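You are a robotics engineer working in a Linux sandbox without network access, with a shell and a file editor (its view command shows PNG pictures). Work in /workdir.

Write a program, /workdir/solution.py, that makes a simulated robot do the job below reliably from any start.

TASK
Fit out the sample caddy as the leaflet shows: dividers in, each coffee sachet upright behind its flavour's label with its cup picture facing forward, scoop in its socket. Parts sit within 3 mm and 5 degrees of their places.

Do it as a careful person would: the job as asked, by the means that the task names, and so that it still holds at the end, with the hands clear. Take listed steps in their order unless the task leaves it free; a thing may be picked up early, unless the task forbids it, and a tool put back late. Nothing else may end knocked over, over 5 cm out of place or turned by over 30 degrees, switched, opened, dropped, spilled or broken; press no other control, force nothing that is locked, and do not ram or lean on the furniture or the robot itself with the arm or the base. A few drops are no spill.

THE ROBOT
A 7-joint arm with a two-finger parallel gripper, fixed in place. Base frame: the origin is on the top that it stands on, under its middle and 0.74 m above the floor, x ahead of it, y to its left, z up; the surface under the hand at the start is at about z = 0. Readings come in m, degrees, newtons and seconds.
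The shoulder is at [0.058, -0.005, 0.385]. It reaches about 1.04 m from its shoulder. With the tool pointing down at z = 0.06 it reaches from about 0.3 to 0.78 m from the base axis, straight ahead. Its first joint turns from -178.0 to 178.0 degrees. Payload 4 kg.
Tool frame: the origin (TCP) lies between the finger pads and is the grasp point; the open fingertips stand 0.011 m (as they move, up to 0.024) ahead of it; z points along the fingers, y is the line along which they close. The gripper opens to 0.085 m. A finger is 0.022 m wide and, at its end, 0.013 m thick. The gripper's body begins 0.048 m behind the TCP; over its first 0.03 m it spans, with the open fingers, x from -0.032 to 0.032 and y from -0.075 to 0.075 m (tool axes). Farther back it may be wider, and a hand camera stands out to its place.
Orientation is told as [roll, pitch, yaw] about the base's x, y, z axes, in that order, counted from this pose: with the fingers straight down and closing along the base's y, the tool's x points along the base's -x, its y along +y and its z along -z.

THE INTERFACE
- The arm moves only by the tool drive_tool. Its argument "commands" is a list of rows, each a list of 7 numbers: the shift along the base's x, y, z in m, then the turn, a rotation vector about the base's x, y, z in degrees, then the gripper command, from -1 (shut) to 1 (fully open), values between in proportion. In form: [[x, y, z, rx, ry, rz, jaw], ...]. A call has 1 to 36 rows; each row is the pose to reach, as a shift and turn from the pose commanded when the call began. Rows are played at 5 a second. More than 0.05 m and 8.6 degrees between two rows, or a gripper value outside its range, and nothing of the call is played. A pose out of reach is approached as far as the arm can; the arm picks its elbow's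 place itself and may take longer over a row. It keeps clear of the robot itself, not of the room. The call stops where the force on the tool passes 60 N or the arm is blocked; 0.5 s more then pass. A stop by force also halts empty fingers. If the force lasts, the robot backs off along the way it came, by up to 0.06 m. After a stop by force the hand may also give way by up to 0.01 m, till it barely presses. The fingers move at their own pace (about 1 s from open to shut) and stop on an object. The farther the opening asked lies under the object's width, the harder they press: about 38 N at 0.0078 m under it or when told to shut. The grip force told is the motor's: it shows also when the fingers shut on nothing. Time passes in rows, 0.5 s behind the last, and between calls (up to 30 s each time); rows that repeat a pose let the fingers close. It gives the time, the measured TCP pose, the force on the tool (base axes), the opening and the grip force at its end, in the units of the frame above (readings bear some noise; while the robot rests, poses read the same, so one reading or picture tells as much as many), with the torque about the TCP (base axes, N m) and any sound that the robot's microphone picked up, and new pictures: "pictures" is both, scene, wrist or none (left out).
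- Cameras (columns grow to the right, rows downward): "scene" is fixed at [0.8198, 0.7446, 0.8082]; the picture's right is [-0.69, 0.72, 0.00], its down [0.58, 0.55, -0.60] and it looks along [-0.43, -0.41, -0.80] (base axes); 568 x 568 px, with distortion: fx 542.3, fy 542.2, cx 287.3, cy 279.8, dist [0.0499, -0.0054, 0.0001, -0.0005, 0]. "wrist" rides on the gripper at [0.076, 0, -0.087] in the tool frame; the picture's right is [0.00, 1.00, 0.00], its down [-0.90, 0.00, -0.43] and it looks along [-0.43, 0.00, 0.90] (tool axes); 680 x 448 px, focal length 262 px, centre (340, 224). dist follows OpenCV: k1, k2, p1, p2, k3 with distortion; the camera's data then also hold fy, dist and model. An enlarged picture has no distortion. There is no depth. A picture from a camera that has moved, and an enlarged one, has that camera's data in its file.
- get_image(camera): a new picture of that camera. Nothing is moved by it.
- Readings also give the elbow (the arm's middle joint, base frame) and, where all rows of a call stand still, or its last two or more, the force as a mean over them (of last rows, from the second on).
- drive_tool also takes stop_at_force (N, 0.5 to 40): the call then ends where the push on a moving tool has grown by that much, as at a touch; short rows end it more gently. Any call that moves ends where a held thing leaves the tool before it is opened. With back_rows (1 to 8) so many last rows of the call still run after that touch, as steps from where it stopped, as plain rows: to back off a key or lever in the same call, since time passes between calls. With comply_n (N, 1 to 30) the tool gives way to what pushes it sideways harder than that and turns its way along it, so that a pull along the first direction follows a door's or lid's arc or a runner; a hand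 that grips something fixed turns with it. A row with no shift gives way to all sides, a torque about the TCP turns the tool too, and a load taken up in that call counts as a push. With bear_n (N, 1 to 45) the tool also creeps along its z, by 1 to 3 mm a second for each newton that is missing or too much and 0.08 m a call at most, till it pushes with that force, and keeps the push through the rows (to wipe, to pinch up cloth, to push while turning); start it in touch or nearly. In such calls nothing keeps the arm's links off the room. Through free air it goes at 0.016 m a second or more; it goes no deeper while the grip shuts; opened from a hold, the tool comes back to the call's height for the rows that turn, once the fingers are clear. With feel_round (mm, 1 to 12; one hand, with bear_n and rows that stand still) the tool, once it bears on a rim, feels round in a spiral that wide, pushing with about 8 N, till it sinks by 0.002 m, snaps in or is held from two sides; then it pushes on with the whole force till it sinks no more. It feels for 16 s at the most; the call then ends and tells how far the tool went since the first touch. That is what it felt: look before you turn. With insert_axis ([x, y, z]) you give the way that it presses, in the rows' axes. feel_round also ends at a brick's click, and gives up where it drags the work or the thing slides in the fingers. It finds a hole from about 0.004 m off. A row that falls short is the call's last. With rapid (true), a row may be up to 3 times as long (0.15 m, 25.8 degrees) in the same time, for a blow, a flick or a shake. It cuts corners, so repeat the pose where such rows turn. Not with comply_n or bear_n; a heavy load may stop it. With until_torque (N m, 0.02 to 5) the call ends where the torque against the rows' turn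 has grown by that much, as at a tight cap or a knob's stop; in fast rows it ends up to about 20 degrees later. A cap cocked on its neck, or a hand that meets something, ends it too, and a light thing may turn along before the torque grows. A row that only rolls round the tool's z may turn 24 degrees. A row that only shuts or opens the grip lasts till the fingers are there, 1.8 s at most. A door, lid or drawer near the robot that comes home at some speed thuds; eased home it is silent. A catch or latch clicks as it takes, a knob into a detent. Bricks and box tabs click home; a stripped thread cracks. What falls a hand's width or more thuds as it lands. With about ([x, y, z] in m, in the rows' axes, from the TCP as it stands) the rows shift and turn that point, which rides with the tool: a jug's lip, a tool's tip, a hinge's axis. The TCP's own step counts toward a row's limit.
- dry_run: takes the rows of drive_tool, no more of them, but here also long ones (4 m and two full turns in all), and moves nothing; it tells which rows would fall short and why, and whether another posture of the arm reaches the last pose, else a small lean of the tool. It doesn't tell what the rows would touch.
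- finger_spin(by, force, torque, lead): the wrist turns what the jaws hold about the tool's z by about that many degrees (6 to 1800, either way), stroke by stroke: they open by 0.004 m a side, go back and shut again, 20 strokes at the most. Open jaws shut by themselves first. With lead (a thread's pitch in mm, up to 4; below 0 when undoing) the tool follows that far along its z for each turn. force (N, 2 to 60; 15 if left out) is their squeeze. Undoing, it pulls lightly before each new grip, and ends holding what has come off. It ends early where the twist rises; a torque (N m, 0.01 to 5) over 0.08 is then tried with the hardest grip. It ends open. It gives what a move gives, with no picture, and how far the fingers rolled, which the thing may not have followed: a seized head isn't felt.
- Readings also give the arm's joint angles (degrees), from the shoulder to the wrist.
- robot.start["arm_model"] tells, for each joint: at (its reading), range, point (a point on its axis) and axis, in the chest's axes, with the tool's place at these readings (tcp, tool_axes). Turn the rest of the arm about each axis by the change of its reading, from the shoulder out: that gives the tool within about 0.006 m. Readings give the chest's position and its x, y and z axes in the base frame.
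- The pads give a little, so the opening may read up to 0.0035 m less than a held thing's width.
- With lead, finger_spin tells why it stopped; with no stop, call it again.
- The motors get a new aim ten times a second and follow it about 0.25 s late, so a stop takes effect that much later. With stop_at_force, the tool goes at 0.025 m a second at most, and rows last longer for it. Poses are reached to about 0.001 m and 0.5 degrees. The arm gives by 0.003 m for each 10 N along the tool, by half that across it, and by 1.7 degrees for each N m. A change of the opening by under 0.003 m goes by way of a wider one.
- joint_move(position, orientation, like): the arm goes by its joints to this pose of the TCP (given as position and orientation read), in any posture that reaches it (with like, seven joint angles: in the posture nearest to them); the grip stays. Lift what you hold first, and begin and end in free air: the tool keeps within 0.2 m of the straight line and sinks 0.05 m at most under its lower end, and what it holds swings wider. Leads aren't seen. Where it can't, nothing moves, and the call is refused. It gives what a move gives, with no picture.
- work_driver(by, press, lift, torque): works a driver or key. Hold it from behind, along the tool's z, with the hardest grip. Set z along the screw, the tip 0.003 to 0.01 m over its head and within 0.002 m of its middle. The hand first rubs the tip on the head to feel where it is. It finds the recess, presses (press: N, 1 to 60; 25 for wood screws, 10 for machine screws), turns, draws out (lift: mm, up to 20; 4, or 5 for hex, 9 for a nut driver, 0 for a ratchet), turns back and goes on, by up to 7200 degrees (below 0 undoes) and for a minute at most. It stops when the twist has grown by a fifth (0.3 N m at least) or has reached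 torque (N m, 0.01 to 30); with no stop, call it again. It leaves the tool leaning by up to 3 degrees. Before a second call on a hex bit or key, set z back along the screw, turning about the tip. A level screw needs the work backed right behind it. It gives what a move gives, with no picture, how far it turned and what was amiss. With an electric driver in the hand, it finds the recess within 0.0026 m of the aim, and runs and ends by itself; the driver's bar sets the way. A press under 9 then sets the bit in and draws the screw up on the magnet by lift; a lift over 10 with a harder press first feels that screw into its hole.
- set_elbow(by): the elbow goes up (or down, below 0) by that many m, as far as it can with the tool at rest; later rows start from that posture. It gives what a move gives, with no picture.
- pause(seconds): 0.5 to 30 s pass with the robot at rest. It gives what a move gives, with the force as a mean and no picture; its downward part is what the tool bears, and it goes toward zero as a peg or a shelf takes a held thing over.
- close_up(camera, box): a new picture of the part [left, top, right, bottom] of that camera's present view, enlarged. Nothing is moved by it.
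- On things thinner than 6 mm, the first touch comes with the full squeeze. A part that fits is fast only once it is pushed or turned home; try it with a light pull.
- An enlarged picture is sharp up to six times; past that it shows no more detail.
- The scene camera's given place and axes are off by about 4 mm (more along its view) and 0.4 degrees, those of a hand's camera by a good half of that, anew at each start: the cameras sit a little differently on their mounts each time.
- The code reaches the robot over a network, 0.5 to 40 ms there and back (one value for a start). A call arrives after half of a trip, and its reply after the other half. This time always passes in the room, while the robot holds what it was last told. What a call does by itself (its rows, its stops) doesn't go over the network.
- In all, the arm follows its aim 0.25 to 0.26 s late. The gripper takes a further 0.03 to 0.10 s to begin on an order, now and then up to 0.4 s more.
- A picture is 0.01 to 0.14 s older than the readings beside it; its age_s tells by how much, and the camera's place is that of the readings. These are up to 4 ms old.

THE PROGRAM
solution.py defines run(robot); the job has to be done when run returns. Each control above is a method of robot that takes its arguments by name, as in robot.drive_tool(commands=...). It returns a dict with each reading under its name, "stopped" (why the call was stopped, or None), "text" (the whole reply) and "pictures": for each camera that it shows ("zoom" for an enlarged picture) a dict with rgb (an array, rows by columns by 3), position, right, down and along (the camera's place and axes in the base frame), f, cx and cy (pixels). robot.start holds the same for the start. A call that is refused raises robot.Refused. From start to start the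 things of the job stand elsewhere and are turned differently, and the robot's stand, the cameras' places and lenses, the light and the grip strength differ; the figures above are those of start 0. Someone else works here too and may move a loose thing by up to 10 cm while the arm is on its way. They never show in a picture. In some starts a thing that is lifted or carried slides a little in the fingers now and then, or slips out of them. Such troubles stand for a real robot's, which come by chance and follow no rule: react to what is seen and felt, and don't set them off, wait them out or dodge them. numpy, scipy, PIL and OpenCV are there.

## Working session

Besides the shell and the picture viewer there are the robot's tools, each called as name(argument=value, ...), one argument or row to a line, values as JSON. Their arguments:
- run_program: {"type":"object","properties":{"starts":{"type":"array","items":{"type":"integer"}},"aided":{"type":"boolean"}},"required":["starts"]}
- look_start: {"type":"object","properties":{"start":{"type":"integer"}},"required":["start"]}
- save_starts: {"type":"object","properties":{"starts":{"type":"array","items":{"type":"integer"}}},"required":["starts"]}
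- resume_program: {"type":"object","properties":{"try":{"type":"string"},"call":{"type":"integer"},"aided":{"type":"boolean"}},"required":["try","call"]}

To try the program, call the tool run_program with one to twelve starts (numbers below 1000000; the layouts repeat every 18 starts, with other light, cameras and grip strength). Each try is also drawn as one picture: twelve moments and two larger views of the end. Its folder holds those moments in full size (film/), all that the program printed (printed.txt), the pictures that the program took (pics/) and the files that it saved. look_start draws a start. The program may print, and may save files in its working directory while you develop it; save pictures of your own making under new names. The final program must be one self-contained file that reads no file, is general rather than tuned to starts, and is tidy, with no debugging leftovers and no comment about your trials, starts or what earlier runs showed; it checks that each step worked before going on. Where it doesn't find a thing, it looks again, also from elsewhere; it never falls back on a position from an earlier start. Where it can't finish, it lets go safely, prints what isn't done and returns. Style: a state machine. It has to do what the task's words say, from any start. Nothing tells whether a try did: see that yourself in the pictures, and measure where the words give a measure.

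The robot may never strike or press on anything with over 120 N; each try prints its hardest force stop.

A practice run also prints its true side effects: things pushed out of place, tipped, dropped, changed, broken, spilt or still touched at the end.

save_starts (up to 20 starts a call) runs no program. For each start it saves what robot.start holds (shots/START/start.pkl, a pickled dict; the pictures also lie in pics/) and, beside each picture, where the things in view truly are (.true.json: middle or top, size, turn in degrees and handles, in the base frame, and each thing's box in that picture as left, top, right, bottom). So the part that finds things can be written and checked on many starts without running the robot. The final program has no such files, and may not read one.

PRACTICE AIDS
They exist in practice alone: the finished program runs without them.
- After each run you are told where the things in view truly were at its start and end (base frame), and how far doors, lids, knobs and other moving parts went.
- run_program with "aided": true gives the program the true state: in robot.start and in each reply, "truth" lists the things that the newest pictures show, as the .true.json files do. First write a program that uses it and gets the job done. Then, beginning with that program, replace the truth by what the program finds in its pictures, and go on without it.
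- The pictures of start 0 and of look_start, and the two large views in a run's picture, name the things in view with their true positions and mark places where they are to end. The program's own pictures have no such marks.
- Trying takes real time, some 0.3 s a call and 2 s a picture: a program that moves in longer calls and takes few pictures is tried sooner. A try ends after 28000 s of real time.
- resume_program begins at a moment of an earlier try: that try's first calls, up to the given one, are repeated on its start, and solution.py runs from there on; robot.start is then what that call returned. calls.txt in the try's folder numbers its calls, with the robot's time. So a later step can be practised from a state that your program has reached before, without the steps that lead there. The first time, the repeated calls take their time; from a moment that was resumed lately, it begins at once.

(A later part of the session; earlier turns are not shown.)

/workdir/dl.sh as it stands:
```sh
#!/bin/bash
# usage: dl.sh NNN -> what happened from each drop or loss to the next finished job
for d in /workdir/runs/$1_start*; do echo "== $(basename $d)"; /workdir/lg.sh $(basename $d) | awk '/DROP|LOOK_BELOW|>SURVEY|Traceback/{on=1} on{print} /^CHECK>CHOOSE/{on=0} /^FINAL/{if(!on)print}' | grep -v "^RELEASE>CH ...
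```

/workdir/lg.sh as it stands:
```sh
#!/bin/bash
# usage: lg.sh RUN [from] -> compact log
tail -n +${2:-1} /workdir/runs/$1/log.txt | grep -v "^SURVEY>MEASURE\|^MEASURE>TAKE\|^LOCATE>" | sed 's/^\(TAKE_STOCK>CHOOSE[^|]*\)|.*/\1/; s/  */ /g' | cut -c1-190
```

```bash
cd /workdir; ./dl.sh 032 | grep -v "^LOOK_BELOW\|^RELEASE>PRESS"
```

```text
== 032_start118
 DROP short divider [-312. -70. 44.]
 TRUE []
TAKE_STOCK>CHOOSE #132 t233 cpu10 
CHOOSE>AIM #132 t233 short divider right slots
AIM>GRASP #134 t247 [-306.1 -63.6 0. -90.3 0. ] moved [ 0.2 -0.2 -0.3] true-est [-0.2 0.4 0. ] 0.3 0 ln 21 cost 17
 low [-0.7 -0.2 50.7] aim [0. 0.] end -1
 low [ 2. -0.8 49.9] aim [2. 0.] end -1
 low [ 4.5 0.1 32.1] aim [4. 0.] end 0
 low [ 4.3 0.9 42.9] aim [4. 1.5] end 0
 low [ 4.8 -1.3 40. ] aim [ 4. -1.5] end 0
 low [ 4.5 -0.3 37.2] aim [6.5 0. ] end 0
 low [ 1.9 -1.1 56.5] aim [1.5 0. ] end -1
 low [ 3.3 -0. 55.6] aim [3.5 0. ] end -1
 low [ 5.8 -0.4 51.5] aim [5.5 0. ] end 0
 low [ 6.1 -1.1 51.4] aim [10.5 0. ] end 1
 low [ 5.1 -0.9 39. ] aim [8.5 0. ] end 0
 low [ 3.7 -0.1 55.8] aim [3.5 0. ] end -1
 low [ 5.5 -0.6 40. ] aim [5.5 0. ] end 1
 low [ 4.1 -1.2 55.3] aim [3.5 0. ] end -1
 low [ 5.9 -0.7 42.3] aim [5.5 0. ] end 0
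 low [ 5. 2.2 54.8] aim [5.5 3. ] end -1
INSERT>PUT_BACK #318 t461 cpu1
PUT_BACK>CARRY #318 t461 cpu0
 low [ 0.5 0.6 31.2] aim [0. 0.] end 1
 low [-1.5 0.2 31.2] aim [-2. 0.] end 1
 low [-3.8 0.9 31. ] aim [-4. 0.] end 1
 low [-6.4 0.1 30.7] aim [-6. 0.] end 1
 low [-7.5 -0. 30.5] aim [-8. 0.] end 1
 low [-9.6 -0.3 30.4] aim [-10. 0.] end 1
 low [-11.8 0.6 30.2] aim [-12. 0.] end 1
 low [-14. -0.3 30.4] aim [-14. 0.] end 0
 low [-14.1 1.7 16. ] aim [-14. 1.5] end 1
 low [-15.9 0.9 15.6] aim [-16. 1.5] end 1
 low [-17.4 1.9 15.8] aim [-18. 1.5] end 1
 low [-20.4 0.4 15.2] aim [-20. 1.5] end 0
 low [-19.7 0.3 15. ] aim [-20. 0.] end 0
 low [-17.7 1.8 28.9] aim [-17.5 1.5] end 1
 low [-19.4 1.3 28.9] aim [-19.5 1.5] end 1
 low [-21.7 0.9 15.1] aim [-21.5 1.5] end 0
INSERT>PUT_BACK #430 t589 cpu0
PUT_BACK>SURVEY #433 t594 cpu0
 TRUE []
TAKE_STOCK>CHOOSE #457 t624 
CHOOSE>AIM #457 t624 short divider right slots
AIM>GRASP #459 t633 [-306.5 -39.9 0. -89.5 0. ] moved [-0.3 -0. -0.4] true-est [-0.4 0.8 0. ] -0.4 0 ln 18 cost 14
 low [ 0.3 -0.4 15.6] aim [-0. -0.] end 0
CHECK>CHOOSE #479 t670 true-est [ 0.6 -0.2 0. ] -0.0 0
 DROP vanilla nut sachet [219. 11. 48.]
 FALLEN vanilla nut sachet [223. 71. 26.] tilt 93
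 TRUE [('vanil', [223, 70, 26], 93)]
TAKE_STOCK>CHOOSE #561 t802 cpu69 
CHOOSE>AIM #561 t802 vanilla nut sachet back row detour [-43.3 23.8 9.5 -60. 92. ]
AIM>GRASP #569 t849 [233.6 21.6 28.5 12.4 92.5] moved [ 0.3 -0. 0.4] true-est [ 0.5 0.3 -0.1] -0.3 93 ln 25 cost 306
 low [-0.8 -1.8 -0.7] aim [0. 0.] end 0
CHOOSE>AIM #583 t884 vanilla nut sachet back row detour [ 0. 48.9 0. 120. 0. ]
AIM>GRASP #591 t892 [-44.9 24.1 9.5 -59.9 92. ] moved [-1. 0. -0.] true-est [ 0.5 -0.3 0.9] -0.1 93 ln 55 cost 192
 low [ 0.3 -0.1 -0.1] aim [0. 0.] end 0
CHOOSE>AIM #607 t931 vanilla nut sachet back row
AIM>GRASP #610 t937 [-204.5 -0.4 0. 0.2 0. ] moved [ 0.5 -0.7 -0. ] true-est [-0.1 0.5 0. ] -0.1 0 ln 6 cost 5
 low [ 0.4 0.6 -0. ] aim [-0.1 0.1] end 0
CHECK>CHOOSE #627 t967 true-est [0. 0.4 0. ] -0.0 0
 DROP chocolate sachet [-210. 31. 130.]
 FALLEN chocolate sachet [-212. -9. 26.] tilt 94
 TRUE [('choco', [-211, -8, 25], 94)]
TAKE_STOCK>CHOOSE #691 t1063 cpu55 
CHOOSE>AIM #691 t1063 chocolate sachet middle row detour [138.9 97.7 0. 149.9 0. ]
AIM>GRASP #699 t1103 [-211.3 41.1 29.2 -0.4 94.1] moved [ 0.1 -0.2 0.3] true-est [ 0.6 -0.7 -0.4] 0.3 94 ln 49 cost 153
 low [-0.5 -0.5 0.9] aim [0. 0.] end 0
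CHOOSE>AIM #714 t1136 chocolate sachet middle row
AIM>GRASP #716 t1139 [138.7 98.1 0. 148.6 0. ] moved [ 0.4 -0.2 -1.3] true-est [-0.4 -0.4 0. ] 0.3 0 ln 18 cost 51
 low [-0.6 -0. 0.1] aim [0. 0.] end 0
CHECK>CHOOSE #734 t1174 true-est [ 0.1 -0.5 -0. ] -0.1 0
 DROP vanilla nut sachet [ 212. -101. 44.]
 FALLEN vanilla nut sachet [398. 162. 17.] tilt 72
 TRUE [('vanil', [212, -194, 0], 105)]
TAKE_STOCK>CHOOSE #838 t1344 cpu44 
CHOOSE>SURVEY #838 t1344 vanilla nut sachet front row
 FALLEN vanilla nut sachet [ 213. -193. -2.] tilt 99
 TRUE [('vanil', [214, -194, 0], 105)]
TAKE_STOCK>CHOOSE #863 t1420 cpu44 
CHOOSE>SURVEY #863 t1420 vanilla nut sachet front row
 FALLEN vanilla nut sachet [ 212. -193. -3.] tilt 99
 TRUE [('vanil', [213, -194, 0], 105)]
TAKE_STOCK>CHOOSE #887 t1485 
CHOOSE>SURVEY #887 t1485 vanilla nut sachet front row
 FALLEN vanilla nut sachet [ 212. -193. -3.] tilt 98
 TRUE [('vanil', [212, -194, 0], 105)]
TAKE_STOCK>CHOOSE #911 t1527 
CHOOSE>AIM #911 t1527 scoop socket
AIM>GRASP #913 t1539 [309. -50. 0. 0.3 0. ] moved [0. 0. 0.1] true-est [ 0.5 -0.4 0.5] -0.4 0 ln 30 cost 23
 DROP scoop [305. -60. 52.]
 FALLEN vanilla nut sachet [ 213. -193. -3.] tilt 99
 FALLEN scoop [306. -6. 25.] tilt 111
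 TRUE [('vanil', [214, -194, 0], 105), ('coffe', [306, -7, 22], 110)]
TAKE_STOCK>CHOOSE #957 t1614 cpu68 
CHOOSE>AIM #957 t1614 cpu36 scoop socket detour [-54.3 48.8 5. -90. 85.6]
AIM>GRASP #966 t1686 cpu35 [305.8 -56.9 45.2 1.8 110.6] moved [ 0. -0.5 0.7] true-est [0.5 1.2 0.4] 0.3 110 ln 35 cost 345
 low [ 0.3 -1.4 -0.3] aim [0. 0.] end 0
CHOOSE>AIM #981 t1746 scoop socket detour [131.3 -74.3 6. 165.1 0. ]
AIM>GRASP #989 t1757 [-55.3 45.6 5. 91.7 79.6] moved [ 3.2 -0.1 178.2] true-est [ 0.5 -12.1 0.5] -179.6 85 ln 35 cost 165
 low [ 0.3 0.7 17.1] aim [ 0. -0.1] end 0
CHOOSE>AIM #1004 t1789 scoop socket
AIM>GRASP #1006 t1791 [131. -72.2 6. -12.4 0. ] moved [-0.8 1.9 2.4] true-est [ 2.3 -6.5 0.5] 175.5 0 ln 0 cost 4
 low [-0.1 0. 35.9] aim [0. 0.] end 0
 low [ 0.2 1.2 36.1] aim [-0. 1.5] end 0
 low [-0.3 -1.2 35.9] aim [ 0. -1.5] end 0
 low [ 2.7 -0.3 36.2] aim [2.5 0. ] end 0
 low [-2.8 -0.2 35.8] aim [-2.5 0. ] end 0
 low [ 5. -0.2 35.9] aim [5. 0.] end 0
 low [-4.3 0.3 36.1] aim [-5. 0.] end 0
 low [-0.2 2.5 36.1] aim [-0. 3.] end 0
 low [ 0.2 -3.8 -0. ] aim [ 0. -3.] end 0
CHECK>SURVEY #1088 t1888 true-est [ 2.2 -5.8 0.5] 179.9 0
 FALLEN vanilla nut sachet [ 211. -194. -2.] tilt 100
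 FALLEN scoop [129. -74. 61.] tilt 3
 TRUE [('vanil', [212, -194, 0], 105)]
TAKE_STOCK>CHOOSE #1112 t1918 cpu42 
CHOOSE>AIM #1112 t1918 scoop socket
AIM>GRASP #1120 t1959 [ 125.1 -76.1 7.4 -176.8 4.3] moved [1.5 2.1 2.9] true-est [-3. -1.1 -0.5] -3.3 0 ln 4 cost 47
 low [ 0.7 -0.2 40.3] aim [-0. 0.] end 0
 low [ 0.7 1.5 40.5] aim [-0. 1.5] end 0
 low [ 0.1 -1.5 40.3] aim [-0. -1.5] end 0
 low [ 3. 0.2 40.4] aim [2.5 0. ] end 0
 low [-3. -0.6 40.7] aim [-2.5 -0. ] end 0
 low [ 5.6 -0.7 9.6] aim [ 5. -0.] end 0
CHECK>CHOOSE #1186 t2036 true-est [0.1 0.3 0.5] -0.1 0
FINAL 1.0/0 1.0/0 1.0/0 1.0/0 0.0/0 1.4/0 1.0/2 1.0/0 1.4/0 1.0/0 2.8/0 1.4/0 - 1.1/0 rss 512 caddy [ -5.9 -73.6 0. -0.1 0. ]
== 032_start119
 DROP short divider [-220. 29. 129.]
 FALLEN short divider [187. 247. 23.] tilt 37
 FALLEN scoop [284. -49. 6.] tilt 89
 TRUE [('coffe', [285, -49, 9], 90)]
TAKE_STOCK>CHOOSE #141 t236 cpu51 
CHOOSE>AIM #141 t236 short divider left slots
AIM>GRASP #143 t270 [-305.7 -69.5 0. -89.9 0. ] moved [-0.7 0.1 -0.3] true-est [-0.4 0.4 0. ] -0.1 0 ln 18 cost 14
 low [ 0.1 -0.8 27.8] aim [-0. -0.3] end 0
CHECK>CHOOSE #170 t312 true-est [ 1.3 -1.9 0. ] -0.1 0
CHOOSE>SURVEY #170 t312 short divider right slots
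 FALLEN short divider [186. 238. 45.] tilt 169
 FALLEN scoop [283. -49. 6.] tilt 89
 TRUE [('coffe', [284, -48, 9], 90)]
TAKE_STOCK>CHOOSE #194 t343 cpu34 
CHOOSE>SURVEY #194 t343 short divider right slots
 FALLEN short divider [185. 236. 45.] tilt 165
 FALLEN scoop [284. -49. 6.] tilt 89
 TRUE [('coffe', [285, -48, 9], 90)]
TAKE_STOCK>CHOOSE #218 t414 cpu14 
CHOOSE>SURVEY #218 t414 short divider right slots
 FALLEN short divider [186. 245. 44.] tilt 178
 FALLEN scoop [284. -49. 6.] tilt 89
 TRUE [('coffe', [285, -48, 9], 90)]
TAKE_STOCK>CHOOSE #242 t465 cpu15 
CHOOSE>LEAVE #242 t465 short divider right slots
FINAL 1.4/0 1.4/0 1.4/0 - - - - - - - - - - - rss 460 caddy [ -3.9 -74.8 
== 032_start120
 DROP short divider [-232. 41. 121.]
 FALLEN short divider [-274. 55. 3.] tilt 60
 TRUE [('short', [-267, 55, 2], 90)]
TAKE_STOCK>CHOOSE #132 t233 cpu10 
CHOOSE>SURVEY #132 t233 short divider right slots
 FALLEN short divider [-266. 54. 2.] tilt 90
 TRUE [('short', [-266, 54, 2], 90)]
TAKE_STOCK>CHOOSE #157 t288 
CHOOSE>AIM #157 t288 short divider right slots detour [19.8 19.3 2. 45.1 90. ]
AIM>GRASP #165 t308 [-236.9 52.8 2. 87.6 90. ] moved [ -0.1 0. 180. ] true-est [-0. 0. 0.7] -0.5 90 ln 22 cost 219
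 low [ 0.3 -3.5 -0.1] aim [0. 0.] end 0
CHOOSE>AIM #179 t335 short divider right slots
AIM>GRASP #188 t350 [28.6 32.2 2. 75.5 90. ] moved [0.7 0. 0. ] true-est [0.3 0. 0.6] -0.4 90 ln 30 cost 60
 low [ 0.2 -0.5 28.6] aim [0. 0.] end 0
CHECK>CHOOSE #210 t397 true-est [0.5 0.3 0. ] -0.0 2
 DROP medium roast sachet [-185. 43. 135.]
 FALLEN medium roast sachet [-145. 43. 23.] tilt 91
 TRUE [('mediu', [-146, 43, 22], 90), ('choco', [-202, 61, 51], 8)]
TAKE_STOCK>CHOOSE #254 t464 cpu59 
CHOOSE>AIM #254 t464 medium roast sachet back row
AIM>GRASP #256 t500 [-206.6 -54.9 0. 180. 0. ] moved [ 0.2 0.3 -0.1] true-est [ 0.1 -0.3 0. ] 0.1 0 ln 0 cost 6
 low [ 0.2 -0.2 0.4] aim [-0. 0.1] end 0
CHECK>CHOOSE #274 t534 true-est [ 1.8 -0.1 0. ] -0.0 0
 DROP vanilla nut sachet [217. -78. 54.]
 FALLEN vanilla nut sachet [192. -43. 46.] tilt 67
 FALLEN medium roast sachet [-136. 32. 12.] tilt 92
 TRUE [('mediu', [-136, 32, 11], 93), ('choco', [215, 6, 51], 9), ('vanil', [191, -42, 46], 66)]
TAKE_STOCK>CHOOSE #395 t737 cpu105 
CHOOSE>AIM #395 t737 vanilla nut sachet middle row
AIM>GRASP #397 t770 [215.2 54.7 0. 0.1 0. ] moved [ 0.2 -0.5 0.1] true-est [-0.2 0.7 -0. ] -0.0 0 ln 30 cost 23
 low [-0.2 -0.6 -0. ] aim [-0. 0.4] end 0
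CHECK>CHOOSE #414 t800 true-est [-0.9 -0.3 0. ] -0.0 0
 DROP chocolate sachet [ 37. -78. 149.]
 FALLEN medium roast sachet [-138. 32. 12.] tilt 92
 FALLEN chocolate sachet [-125. 206. 15.] tilt 65
 TRUE [('mediu', [-139, 32, 11], 93), ('choco', [195, -1018, -740], 93), ('vanil', [197, -28, 26], 93)]
TAKE_STOCK>CHOOSE #459 t869 cpu119 
CHOOSE>AIM #459 t869 vanilla nut sachet front row
AIM>SURVEY #463 t905 [376.9 119.6 0. -76.7 0. ] moved [ 0. 0. -0.] true-est [ 102.3 -209.4 -24. ] 97.7 93 ln 15 cost 16
 FALLEN medium roast sachet [-137. 31. 12.] tilt 92
 FALLEN chocolate sachet [-117. 206. 15.] tilt 64
 FALLEN vanilla nut sachet [198. -29. 26.] tilt 92
 TRUE [('mediu', [-137, 31, 11], 93), ('choco', [197, -1019, -740], 93), ('vanil', [198, -29, 26], 93)]
TAKE_STOCK>CHOOSE #487 t942 cpu75 
CHOOSE>SURVEY #487 t942 vanilla nut sachet front row
 FALLEN medium roast sachet [-136. 31. 12.] tilt 92
 FALLEN chocolate sachet [-117. 205. 15.] tilt 64
 FALLEN vanilla nut sachet [198. -29. 26.] tilt 92
 TRUE [('mediu', [-137, 32, 11], 93), ('choco', [196, -1019, -740], 93), ('vanil', [199, -29, 26], 93)]
TAKE_STOCK>CHOOSE #512 t1016 cpu42 
CHOOSE>SURVEY #512 t1016 vanilla nut sachet front row
 FALLEN medium roast sachet [-136. 32. 12.] tilt 92
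 FALLEN chocolate sachet [-118. 206. 14.] tilt 65
 FALLEN vanilla nut sachet [198. -29. 26.] tilt 92
 TRUE [('mediu', [-136, 32, 11], 93), ('choco', [197, -1019, -740], 93), ('vanil', [199, -29, 26], 93)]
TAKE_STOCK>CHOOSE #537 t1092 cpu44 
CHOOSE>SURVEY #537 t1092 vanilla nut sachet front row
 FALLEN medium roast sachet [-136. 31. 12.] tilt 92
 FALLEN chocolate sachet [-116. 204. 17.] tilt 62
 FALLEN vanilla nut sachet [198. -30. 26.] tilt 92
 TRUE [('mediu', [-136, 31, 11], 93), ('choco', [197, -1019, -740], 93), ('vanil', [199, -29, 26], 93)]
TAKE_STOCK>CHOOSE #562 t1169 cpu47 
CHOOSE>AIM #562 t1169 scoop socket
AIM>GRASP #564 t1202 [310.4 -49.8 0. -0.7 0. ] moved [-0. 0.4 -0.6] true-est [-1.3 -0.6 0.5] 0.8 0 ln 18 cost 12
 DROP scoop [313. -54. 45.]
 FALLEN medium roast sachet [-137. 32. 12.] tilt 92
 FALLEN chocolate sachet [-124. 207. 11.] tilt 69
 FALLEN vanilla nut sachet [197. -29. 26.] tilt 92
 FALLEN scoop [311. -33. 75.] tilt 20
 TRUE [('mediu', [-138, 32, 11], 93), ('choco', [195, -1018, -740], 93), ('vanil', [197, -28, 26], 93), ('coffe', [311, -30, 74], 19)]
TAKE_STOCK>CHOOSE #607 t1262 cpu158 
CHOOSE>AIM #607 t1262 scoop socket
AIM>GRASP #615 t1303 [308.6 -53.6 24.8 -14.4 21.2] moved [ 1. -1.4 -0.4] true-est [-1.4 0.8 -0.2] 0.5 19 ln 30 cost 16
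 low [ 0.1 -1.4 0.2] aim [ 0. -0.] end 0
CHECK>CHOOSE #633 t1335 true-est [-1.3 0.8 0.5] -0.0 0
FINAL 0.5/0 0.5/0 0.3/0 0.7/1 2.2/0 0.3/0 0.8/0 1.1/0 0.4/0 0.6/0 - - - 1.6/0 rss 534 caddy [ -6.9 -75.2 0. 0.1 0. ]
== 032_start121
 DROP short divider [-328. -65. 34.]
 FALLEN short divider [-309. -63. 16.] tilt 90
 TRUE [('short', [-310, -63, 16], 90)]
TAKE_STOCK>CHOOSE #130 t242 cpu44 
CHOOSE>SURVEY #130 t242 short divider right slots
 FALLEN short divider [-308. -63. 16.] tilt 92
 TRUE [('short', [-309, -63, 16], 90)]
TAKE_STOCK>CHOOSE #154 t316 
CHOOSE>SURVEY #154 t316 short divider right slots
 FALLEN short divider [-308. -64. 17.] tilt 90
 TRUE [('short', [-308, -64, 16], 90)]
TAKE_STOCK>CHOOSE #179 t371 
CHOOSE>LEAVE #179 t371 short divider right slots
FINAL 1.0/0 1.0/0 1.0/0 - - - - - - - - - - - rss 444 caddy [ -4.5 -74.9 0.
```

```bash
cd /workdir && ls && wc -l src/*.py && cp -r src src_v3 && cat src/a_geo.py src/f_shapes.py
```

```text
__pycache__
base.py
build.sh
calib0.py
dev.py
dev.sh
dl.sh
ex3.py
ex4.py
ex5.py
ex6.py
ex7.py
ex8.py
ex9.py
explore1.py
explore2.py
lay.py
lg.sh
m_motion.py
mont.py
montage.py
mount0.npy
par.sh
pics
run_stray.sh
runs
shots
solution.py
src
src_v1
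src_v2
start0
sum.sh
t_board.py
t_board2.py
t_check.py
t_drops.py
t_find.py
t_kin.py
t_stock.py
t_stray.py
t_surv.py
tools.py
w_stray.py
z_dev.py
z_drop.py
z_drop2.py
z_exp1.py
z_inj1.py
z_mode.py
z_peek.py
   88 src/a_geo.py
  124 src/c_view.py
   94 src/d_match.py
  148 src/e_arm.py
  167 src/f_shapes.py
  309 src/g_find.py
  185 src/h_plan.py
  473 src/i_task.py
 1588 total
"""Fit out the sample caddy: dividers, sachets behind their labels, scoop.

Lengths are in mm and angles in degrees. A pose is a 4 x 4 matrix in the base frame.
The frame of a part has its origin in the middle of its foot, x along it, y from its
front to its back and z up.
"""
from collections import Counter
from copy import copy
from dataclasses import dataclass, replace
from enum import Enum, auto
from itertools import cycle, islice

import cv2
import numpy as np
from scipy.ndimage import gaussian_filter1d
from scipy.optimize import least_squares
from scipy.spatial.transform import Rotation

# ---------------------------------------------------------------------------- geometry

X, Y, Z = np.eye(3)


def pose(at=(0, 0, 0), turn=(0, 0, 0)):
    """Poses from positions and rotation vectors; both may be stacked."""
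    at, turn = np.broadcast_arrays(np.asarray(at, float), np.asarray(turn, float))
    T = np.zeros(at.shape[:-1] + (4, 4))
    R = Rotation.from_rotvec(np.radians(turn.reshape(-1, 3))).as_matrix()
    T[..., :3, :3], T[..., :3, 3], T[..., 3, 3] = R.reshape(at.shape + (3,)), at, 1
    return T


def turned(axis, angle):
    return pose(turn=np.multiply.outer(angle, axis))


def inverse(T):
    return np.linalg.inv(T)


def apply(T, points):
    return np.asarray(points, float) @ np.swapaxes(T[..., :3, :3], -1, -2) + T[..., None, :3, 3]


def spot(T, point=(0, 0, 0)):
    return T[..., :3, :3] @ np.asarray(point, float) + T[..., :3, 3]


def turn_of(T):
    return Rotation.from_matrix(T[..., :3, :3]).as_rotvec(degrees=True)


def norm(v):
    return np.linalg.norm(v, axis=-1)


def unit(v):
    return v / np.maximum(norm(v), 1e-9)[..., None]


def dot(a, b):
    return (a * b).sum(-1)


def wrap(angle, period=360):
    return (angle + period / 2) % period - period / 2


def heading(v):
    return np.degrees(np.arctan2(v[..., 1], v[..., 0]))


def angle_about(axis, a, b):
    return np.degrees(np.arctan2(dot(axis, np.cross(a, b)), dot(a, b) - dot(a, axis) * dot(b, axis)))


def angle_between(a, b):
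    return np.degrees(np.arccos(np.clip(dot(unit(a), unit(b)), -1, 1)))


def grid(*axes):
    return np.stack(np.meshgrid(*axes, indexing="ij"), -1).reshape(-1, len(axes)).astype(float)


def span(low, high, step):
    return np.linspace(low, high, int(np.ceil(abs(high - low) / step)) + 1)


# ---------------------------------------------------------------------------- the things

def rim_look(tone, x, y, z, step):
    """The edges of a level rectangle with these ranges of x and y."""
    return np.vstack([look for k, side in enumerate((-1, 1)) for look in (
        marks(tone, grid(span(x[0] + 4, x[1] - 4, step), [y[k]], [z]), side * Y),
        marks(tone, grid([x[k]], span(y[0] + 4, y[1] - 4, step / 2), [z]), side * X))])


def divider_look(tone, length, slots, slot_heights):
    half = length / 2
    along = span(-half + 5, half - 5, length / 12)
    look = [marks(tone, grid(along, [0], [32, 46]))]
    for side in (-1, 1):
        look += [marks(WOOD, grid(along, [2 * side], [56]), unit(side * Y + Z), depth=3),
                 marks(WOOD, grid(along[::2], [2 * side], [0]), unit(side * Y - Z), depth=3),
                 marks(WOOD, grid([half * side], [0], span(20, 55, 5)), side * X),
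                 marks(WOOD, grid(np.array(slots) - 2.5 * side, [0], slot_heights), side * X)]
    return np.vstack(look)


def on_face(side, xs, heights):
    """Points on a sachet's front (-1) or back (1)."""
    points = grid(xs, [side], heights)
    points[:, 1] *= np.interp(points[:, 2], (20, 58, 86), (8.8, 5.8, 0.8)) * np.sqrt(1 - (points[:, 0] / 35) ** 2)
    return points


def sachet_look(tone):
    along = span(-30, 30, 7.5)
    look = [marks(tone, on_face(-1, along[1:-1], [63, 81]), face=-Y, telling=True),
            marks(PAPER, on_face(1, along[2:-2], [62, 69, 76]), face=Y, telling=True)]
    for side in (-1, 1):
        look += [marks(tone, on_face(side, along[::2], [94]), face=side * Y),
                 marks(PAPER, on_face(side, [-22, 22], [35, 50]), face=side * Y),
                 marks(tone, grid(along, [0], [100]), unit(Z - side * Y), side * Y),
                 marks(tone, grid([34 * side], [0], span(62, 97, 5)), side * X, depth=3.5),
                 marks(PAPER, grid([34 * side], [0], [20, 35, 50]), side * X),
                 marks(PAPER, grid(along, [0], [100]), side * Y, depth=0),
                 marks(PAPER, grid([34 * side], [-0.3, 0, 0.3], [100]), side * X)]
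    return np.vstack(look)


def belly_look(tone):
    """More of a sachet's look, which a rack would hide or which tells little while it stands."""
    along = span(-30, 30, 7.5)
    return np.vstack([look for side, band in ((-1, 58), (1, 88)) for look in (
        marks(tone, on_face(side, along, [band]), -Z, side * Y),
        marks(PAPER, on_face(side, along, [0]), -Z, side * Y),
        marks(PAPER, on_face(side, [-24, -8, 8, 24], [8, 22]), face=side * Y))])


def scoop_look():
    def circle(count):
        return turned(Y, np.arange(count) * 360 / count)[:, :3, 0]

    dome = np.vstack([circle(count) * np.cos(up) + Y * np.sin(up)
                      for count, up in ((20, 0), (16, 0.4), (12, 0.8), (8, 1.2), (1, np.pi / 2))])
    around = np.tile(circle(8)[:, [0, 2, 1]], (5, 1))
    handle = 5 * around + np.outer(np.repeat(span(4, 68, 16), 8), Z)
    return np.vstack([marks(WOOD, BOWL + 18 * dome, dome), marks(WOOD, BOWL + 17 * circle(20), -Y),
                      marks(WOOD, handle, around, depth=5), marks(WOOD, grid([-2, 0, 2], [0], [0]), -Z),
                      marks(WOOD, grid([0], [0], span(10, 100, 10)))])


def slots_look():
    """The slots of a long divider, which show dark against other wood."""
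    return np.vstack([marks(LIT, grid([-38 - 2.5 * side, 38 - 2.5 * side], [0], span(33, 53, 5)), side * X)
                      for side in (-1, 1)])


def crest_look(tone, length):
    """The top edge of a divider, which is what tells it from the caddy's own wood."""
    along = span(-length / 2 + 6, length / 2 - 6, length / 20)
    return np.vstack([marks(tone, grid(along, [2 * side], [56]), side * Y, depth=2) for side in (-1, 1)])


@dataclass(eq=False)
class Kind:
    """A sort of part."""
    name: str
    size: tuple
    tone: int
    look: np.ndarray
    usual: tuple            # the scores of its look on the mat and of its crest in the caddy
    lying: tuple            # tilt and lift of the part on its back and on its front
    anchor: tuple           # a point that has its tone from every side
    crest: np.ndarray = None        # what shows of it in the caddy
    more: np.ndarray = None         # what else shows of it when it has fallen
    solid: list = None      # boxes that enclose it, as (low corner, high corner)
    reversible: bool = False
    drop: float = 0         # it may be let go this far above its seat

    def __post_init__(self):
        self.length, thickness, self.height = self.size
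        corner = np.array([self.length / 2, thickness / 2, 0])
        self.solid = self.solid or [(-corner, corner + self.height * Z)]
        self.crest = self.look[self.look[:, 2] > 58] if self.crest is None else self.crest
        self.whole = self.look if self.more is None else np.vstack([self.look, self.more])
        self.middle = self.height / 2 * Z
        self.lookalikes = pose(self.middle) @ turned(Y if self.reversible else Z, [0, 180]) @ pose(-self.middle)
        self.body = np.vstack([grid(*(span(a, b, 12) for a, b in zip(*box))) for box in self.solid])
        self.rests = np.array([np.eye(4), *(pose(lift * Z, tilt * X) for tilt, lift in self.lying)])


BOWL = np.array([0.0, -6.0, 91.0])      # the middle of the scoop's rim
FLAT = ((-90, 2), (90, 2))
LONG = Kind("long divider", (229, 4, 56), WOOD, divider_look(WOOD, 229, (-38, 38), (35, 43, 51)), (0.4, 0.14),
            FLAT, (0, 0, 28), crest_look(LIT, 229), slots_look(), reversible=True)
SHORT = Kind("short divider", (73, 4, 56), BROWN, divider_look(BROWN, 73, (-13, 13), (5, 13, 21)), (0.22, 0.22),
             FLAT, (0, 0, 38), crest_look(BROWN, 73), reversible=True, drop=20)
POUCH = [((-34, -9, 0), (34, 9, 58)), ((-34, -5, 58), (34, 5, 78)), ((-34, -3, 78), (34, 3, 100))]
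SACHETS = [Kind(f"{flavour} sachet", (68, 18, 100), tone, sachet_look(tone), (0.18, 0.14),
                ((-92, 9.5), (92, 9.5)), (0, 0, 94), more=belly_look(tone), solid=POUCH)
           for flavour, tone in (("medium roast", ORANGE), ("chocolate", BROWN), ("vanilla nut", BLUE))]
LETTERING = on_face(-1, span(-31, 31, 1), span(64, 96, 2))
SCOOP = Kind("scoop", (36, 18, 109), WOOD, scoop_look(), (0.32, 0.2), ((-85.6, 5), (89.2, 5)), (0, 0, 91),
             solid=[((-5, -5, 0), (5, 5, 75)), ((-18, -6, 73), (18, 12, 109))], drop=8)

BOARD_HALF = np.array([357.5, 157.5])
BOARD_TOP = 8
RACK, CLUTTER = 22, 30      # the heights of the racks' cleats and of the tallest fitting on the mat
BOARD_LOOK = np.vstack([rim_look(MAT, BOARD_HALF[0] * np.array([-1, 1]), BOARD_HALF[1] * np.array([-1, 1]), 0, 50),
                        marks(MAT, grid(span(-300, 300, 150), [-100, 0, 100], [0]))])

# The caddy's origin is on the mat, under the middle of its box; the labels face -y.
FLOOR, RIM, SOCKET_TOP = 6, 51, 42
CADDY_RIM = rim_look(WOOD, (-121, 121), (-44, 44), RIM, 5)
CADDY_LOOK = np.vstack([CADDY_RIM[::3], rim_look(WOOD, (121, 153), (-16, 16), SOCKET_TOP, 8),
                        marks(WOOD, grid([-90, -30, 30, 90, 126, 148], [-11, 11], [SOCKET_TOP]))])
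CADDY_SOLID = [((-121, -44, 0), (121, 44, RIM)), ((121, -16, 0), (153, 16, SOCKET_TOP))]
CADDY_WALLS = [((-121, -44, 0), (121, -37, RIM)), ((-121, 37, 0), (121, 44, RIM)), ((-121, -44, 0), (121, 44, FLOOR)),
               ((-121, -44, 0), (-112, 44, RIM)), ((112, -44, 0), (121, 44, RIM)), CADDY_SOLID[1]]
COLUMNS, ROWS = (-76, 0, 76), (26, 0, -26)
SOCKET = (137, 0, FLOOR)
ON_END = np.array([pose((x, 51, 0), 5 * X) @ pose(LONG.length / 2 * Z, facing * Z) @ turned(Y, end) @ pose(-LONG.middle)
                   for x in (-20, 20) for facing in (0, 180) for end in (-90, 90)])


@dataclass(eq=False)
class Part:
    kind: Kind
    pose: np.ndarray

    def lumps(self):
        """The corners of each of its boxes."""
        return [apply(self.pose, grid(*zip(*box))) for box in self.kind.solid]


@dataclass(eq=False)
class Job:
    """One step of the leaflet: a kind of part and its seat in the caddy."""
    kind: Kind
    seat: np.ndarray
    where: str
    done: bool = False
    tries: int = 0


def leaflet_steps(labels):
    jobs = [Job(LONG, pose((0, y, FLOOR)), where) for y, where in ((13, "back grooves"), (-13, "front grooves"))]
    jobs += [Job(SHORT, pose((x, 0, FLOOR), 90 * Z), where) for x, where in ((-38, "left slots"), (38, "right slots"))]
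    jobs += [Job(kind, pose((x, y, FLOOR)), f"{row} row") for y, row in zip(ROWS, ("back", "middle", "front"))
             for x, kind in zip(COLUMNS, labels)]
    return jobs + [Job(SCOOP, pose(SOCKET), "socket")]
```

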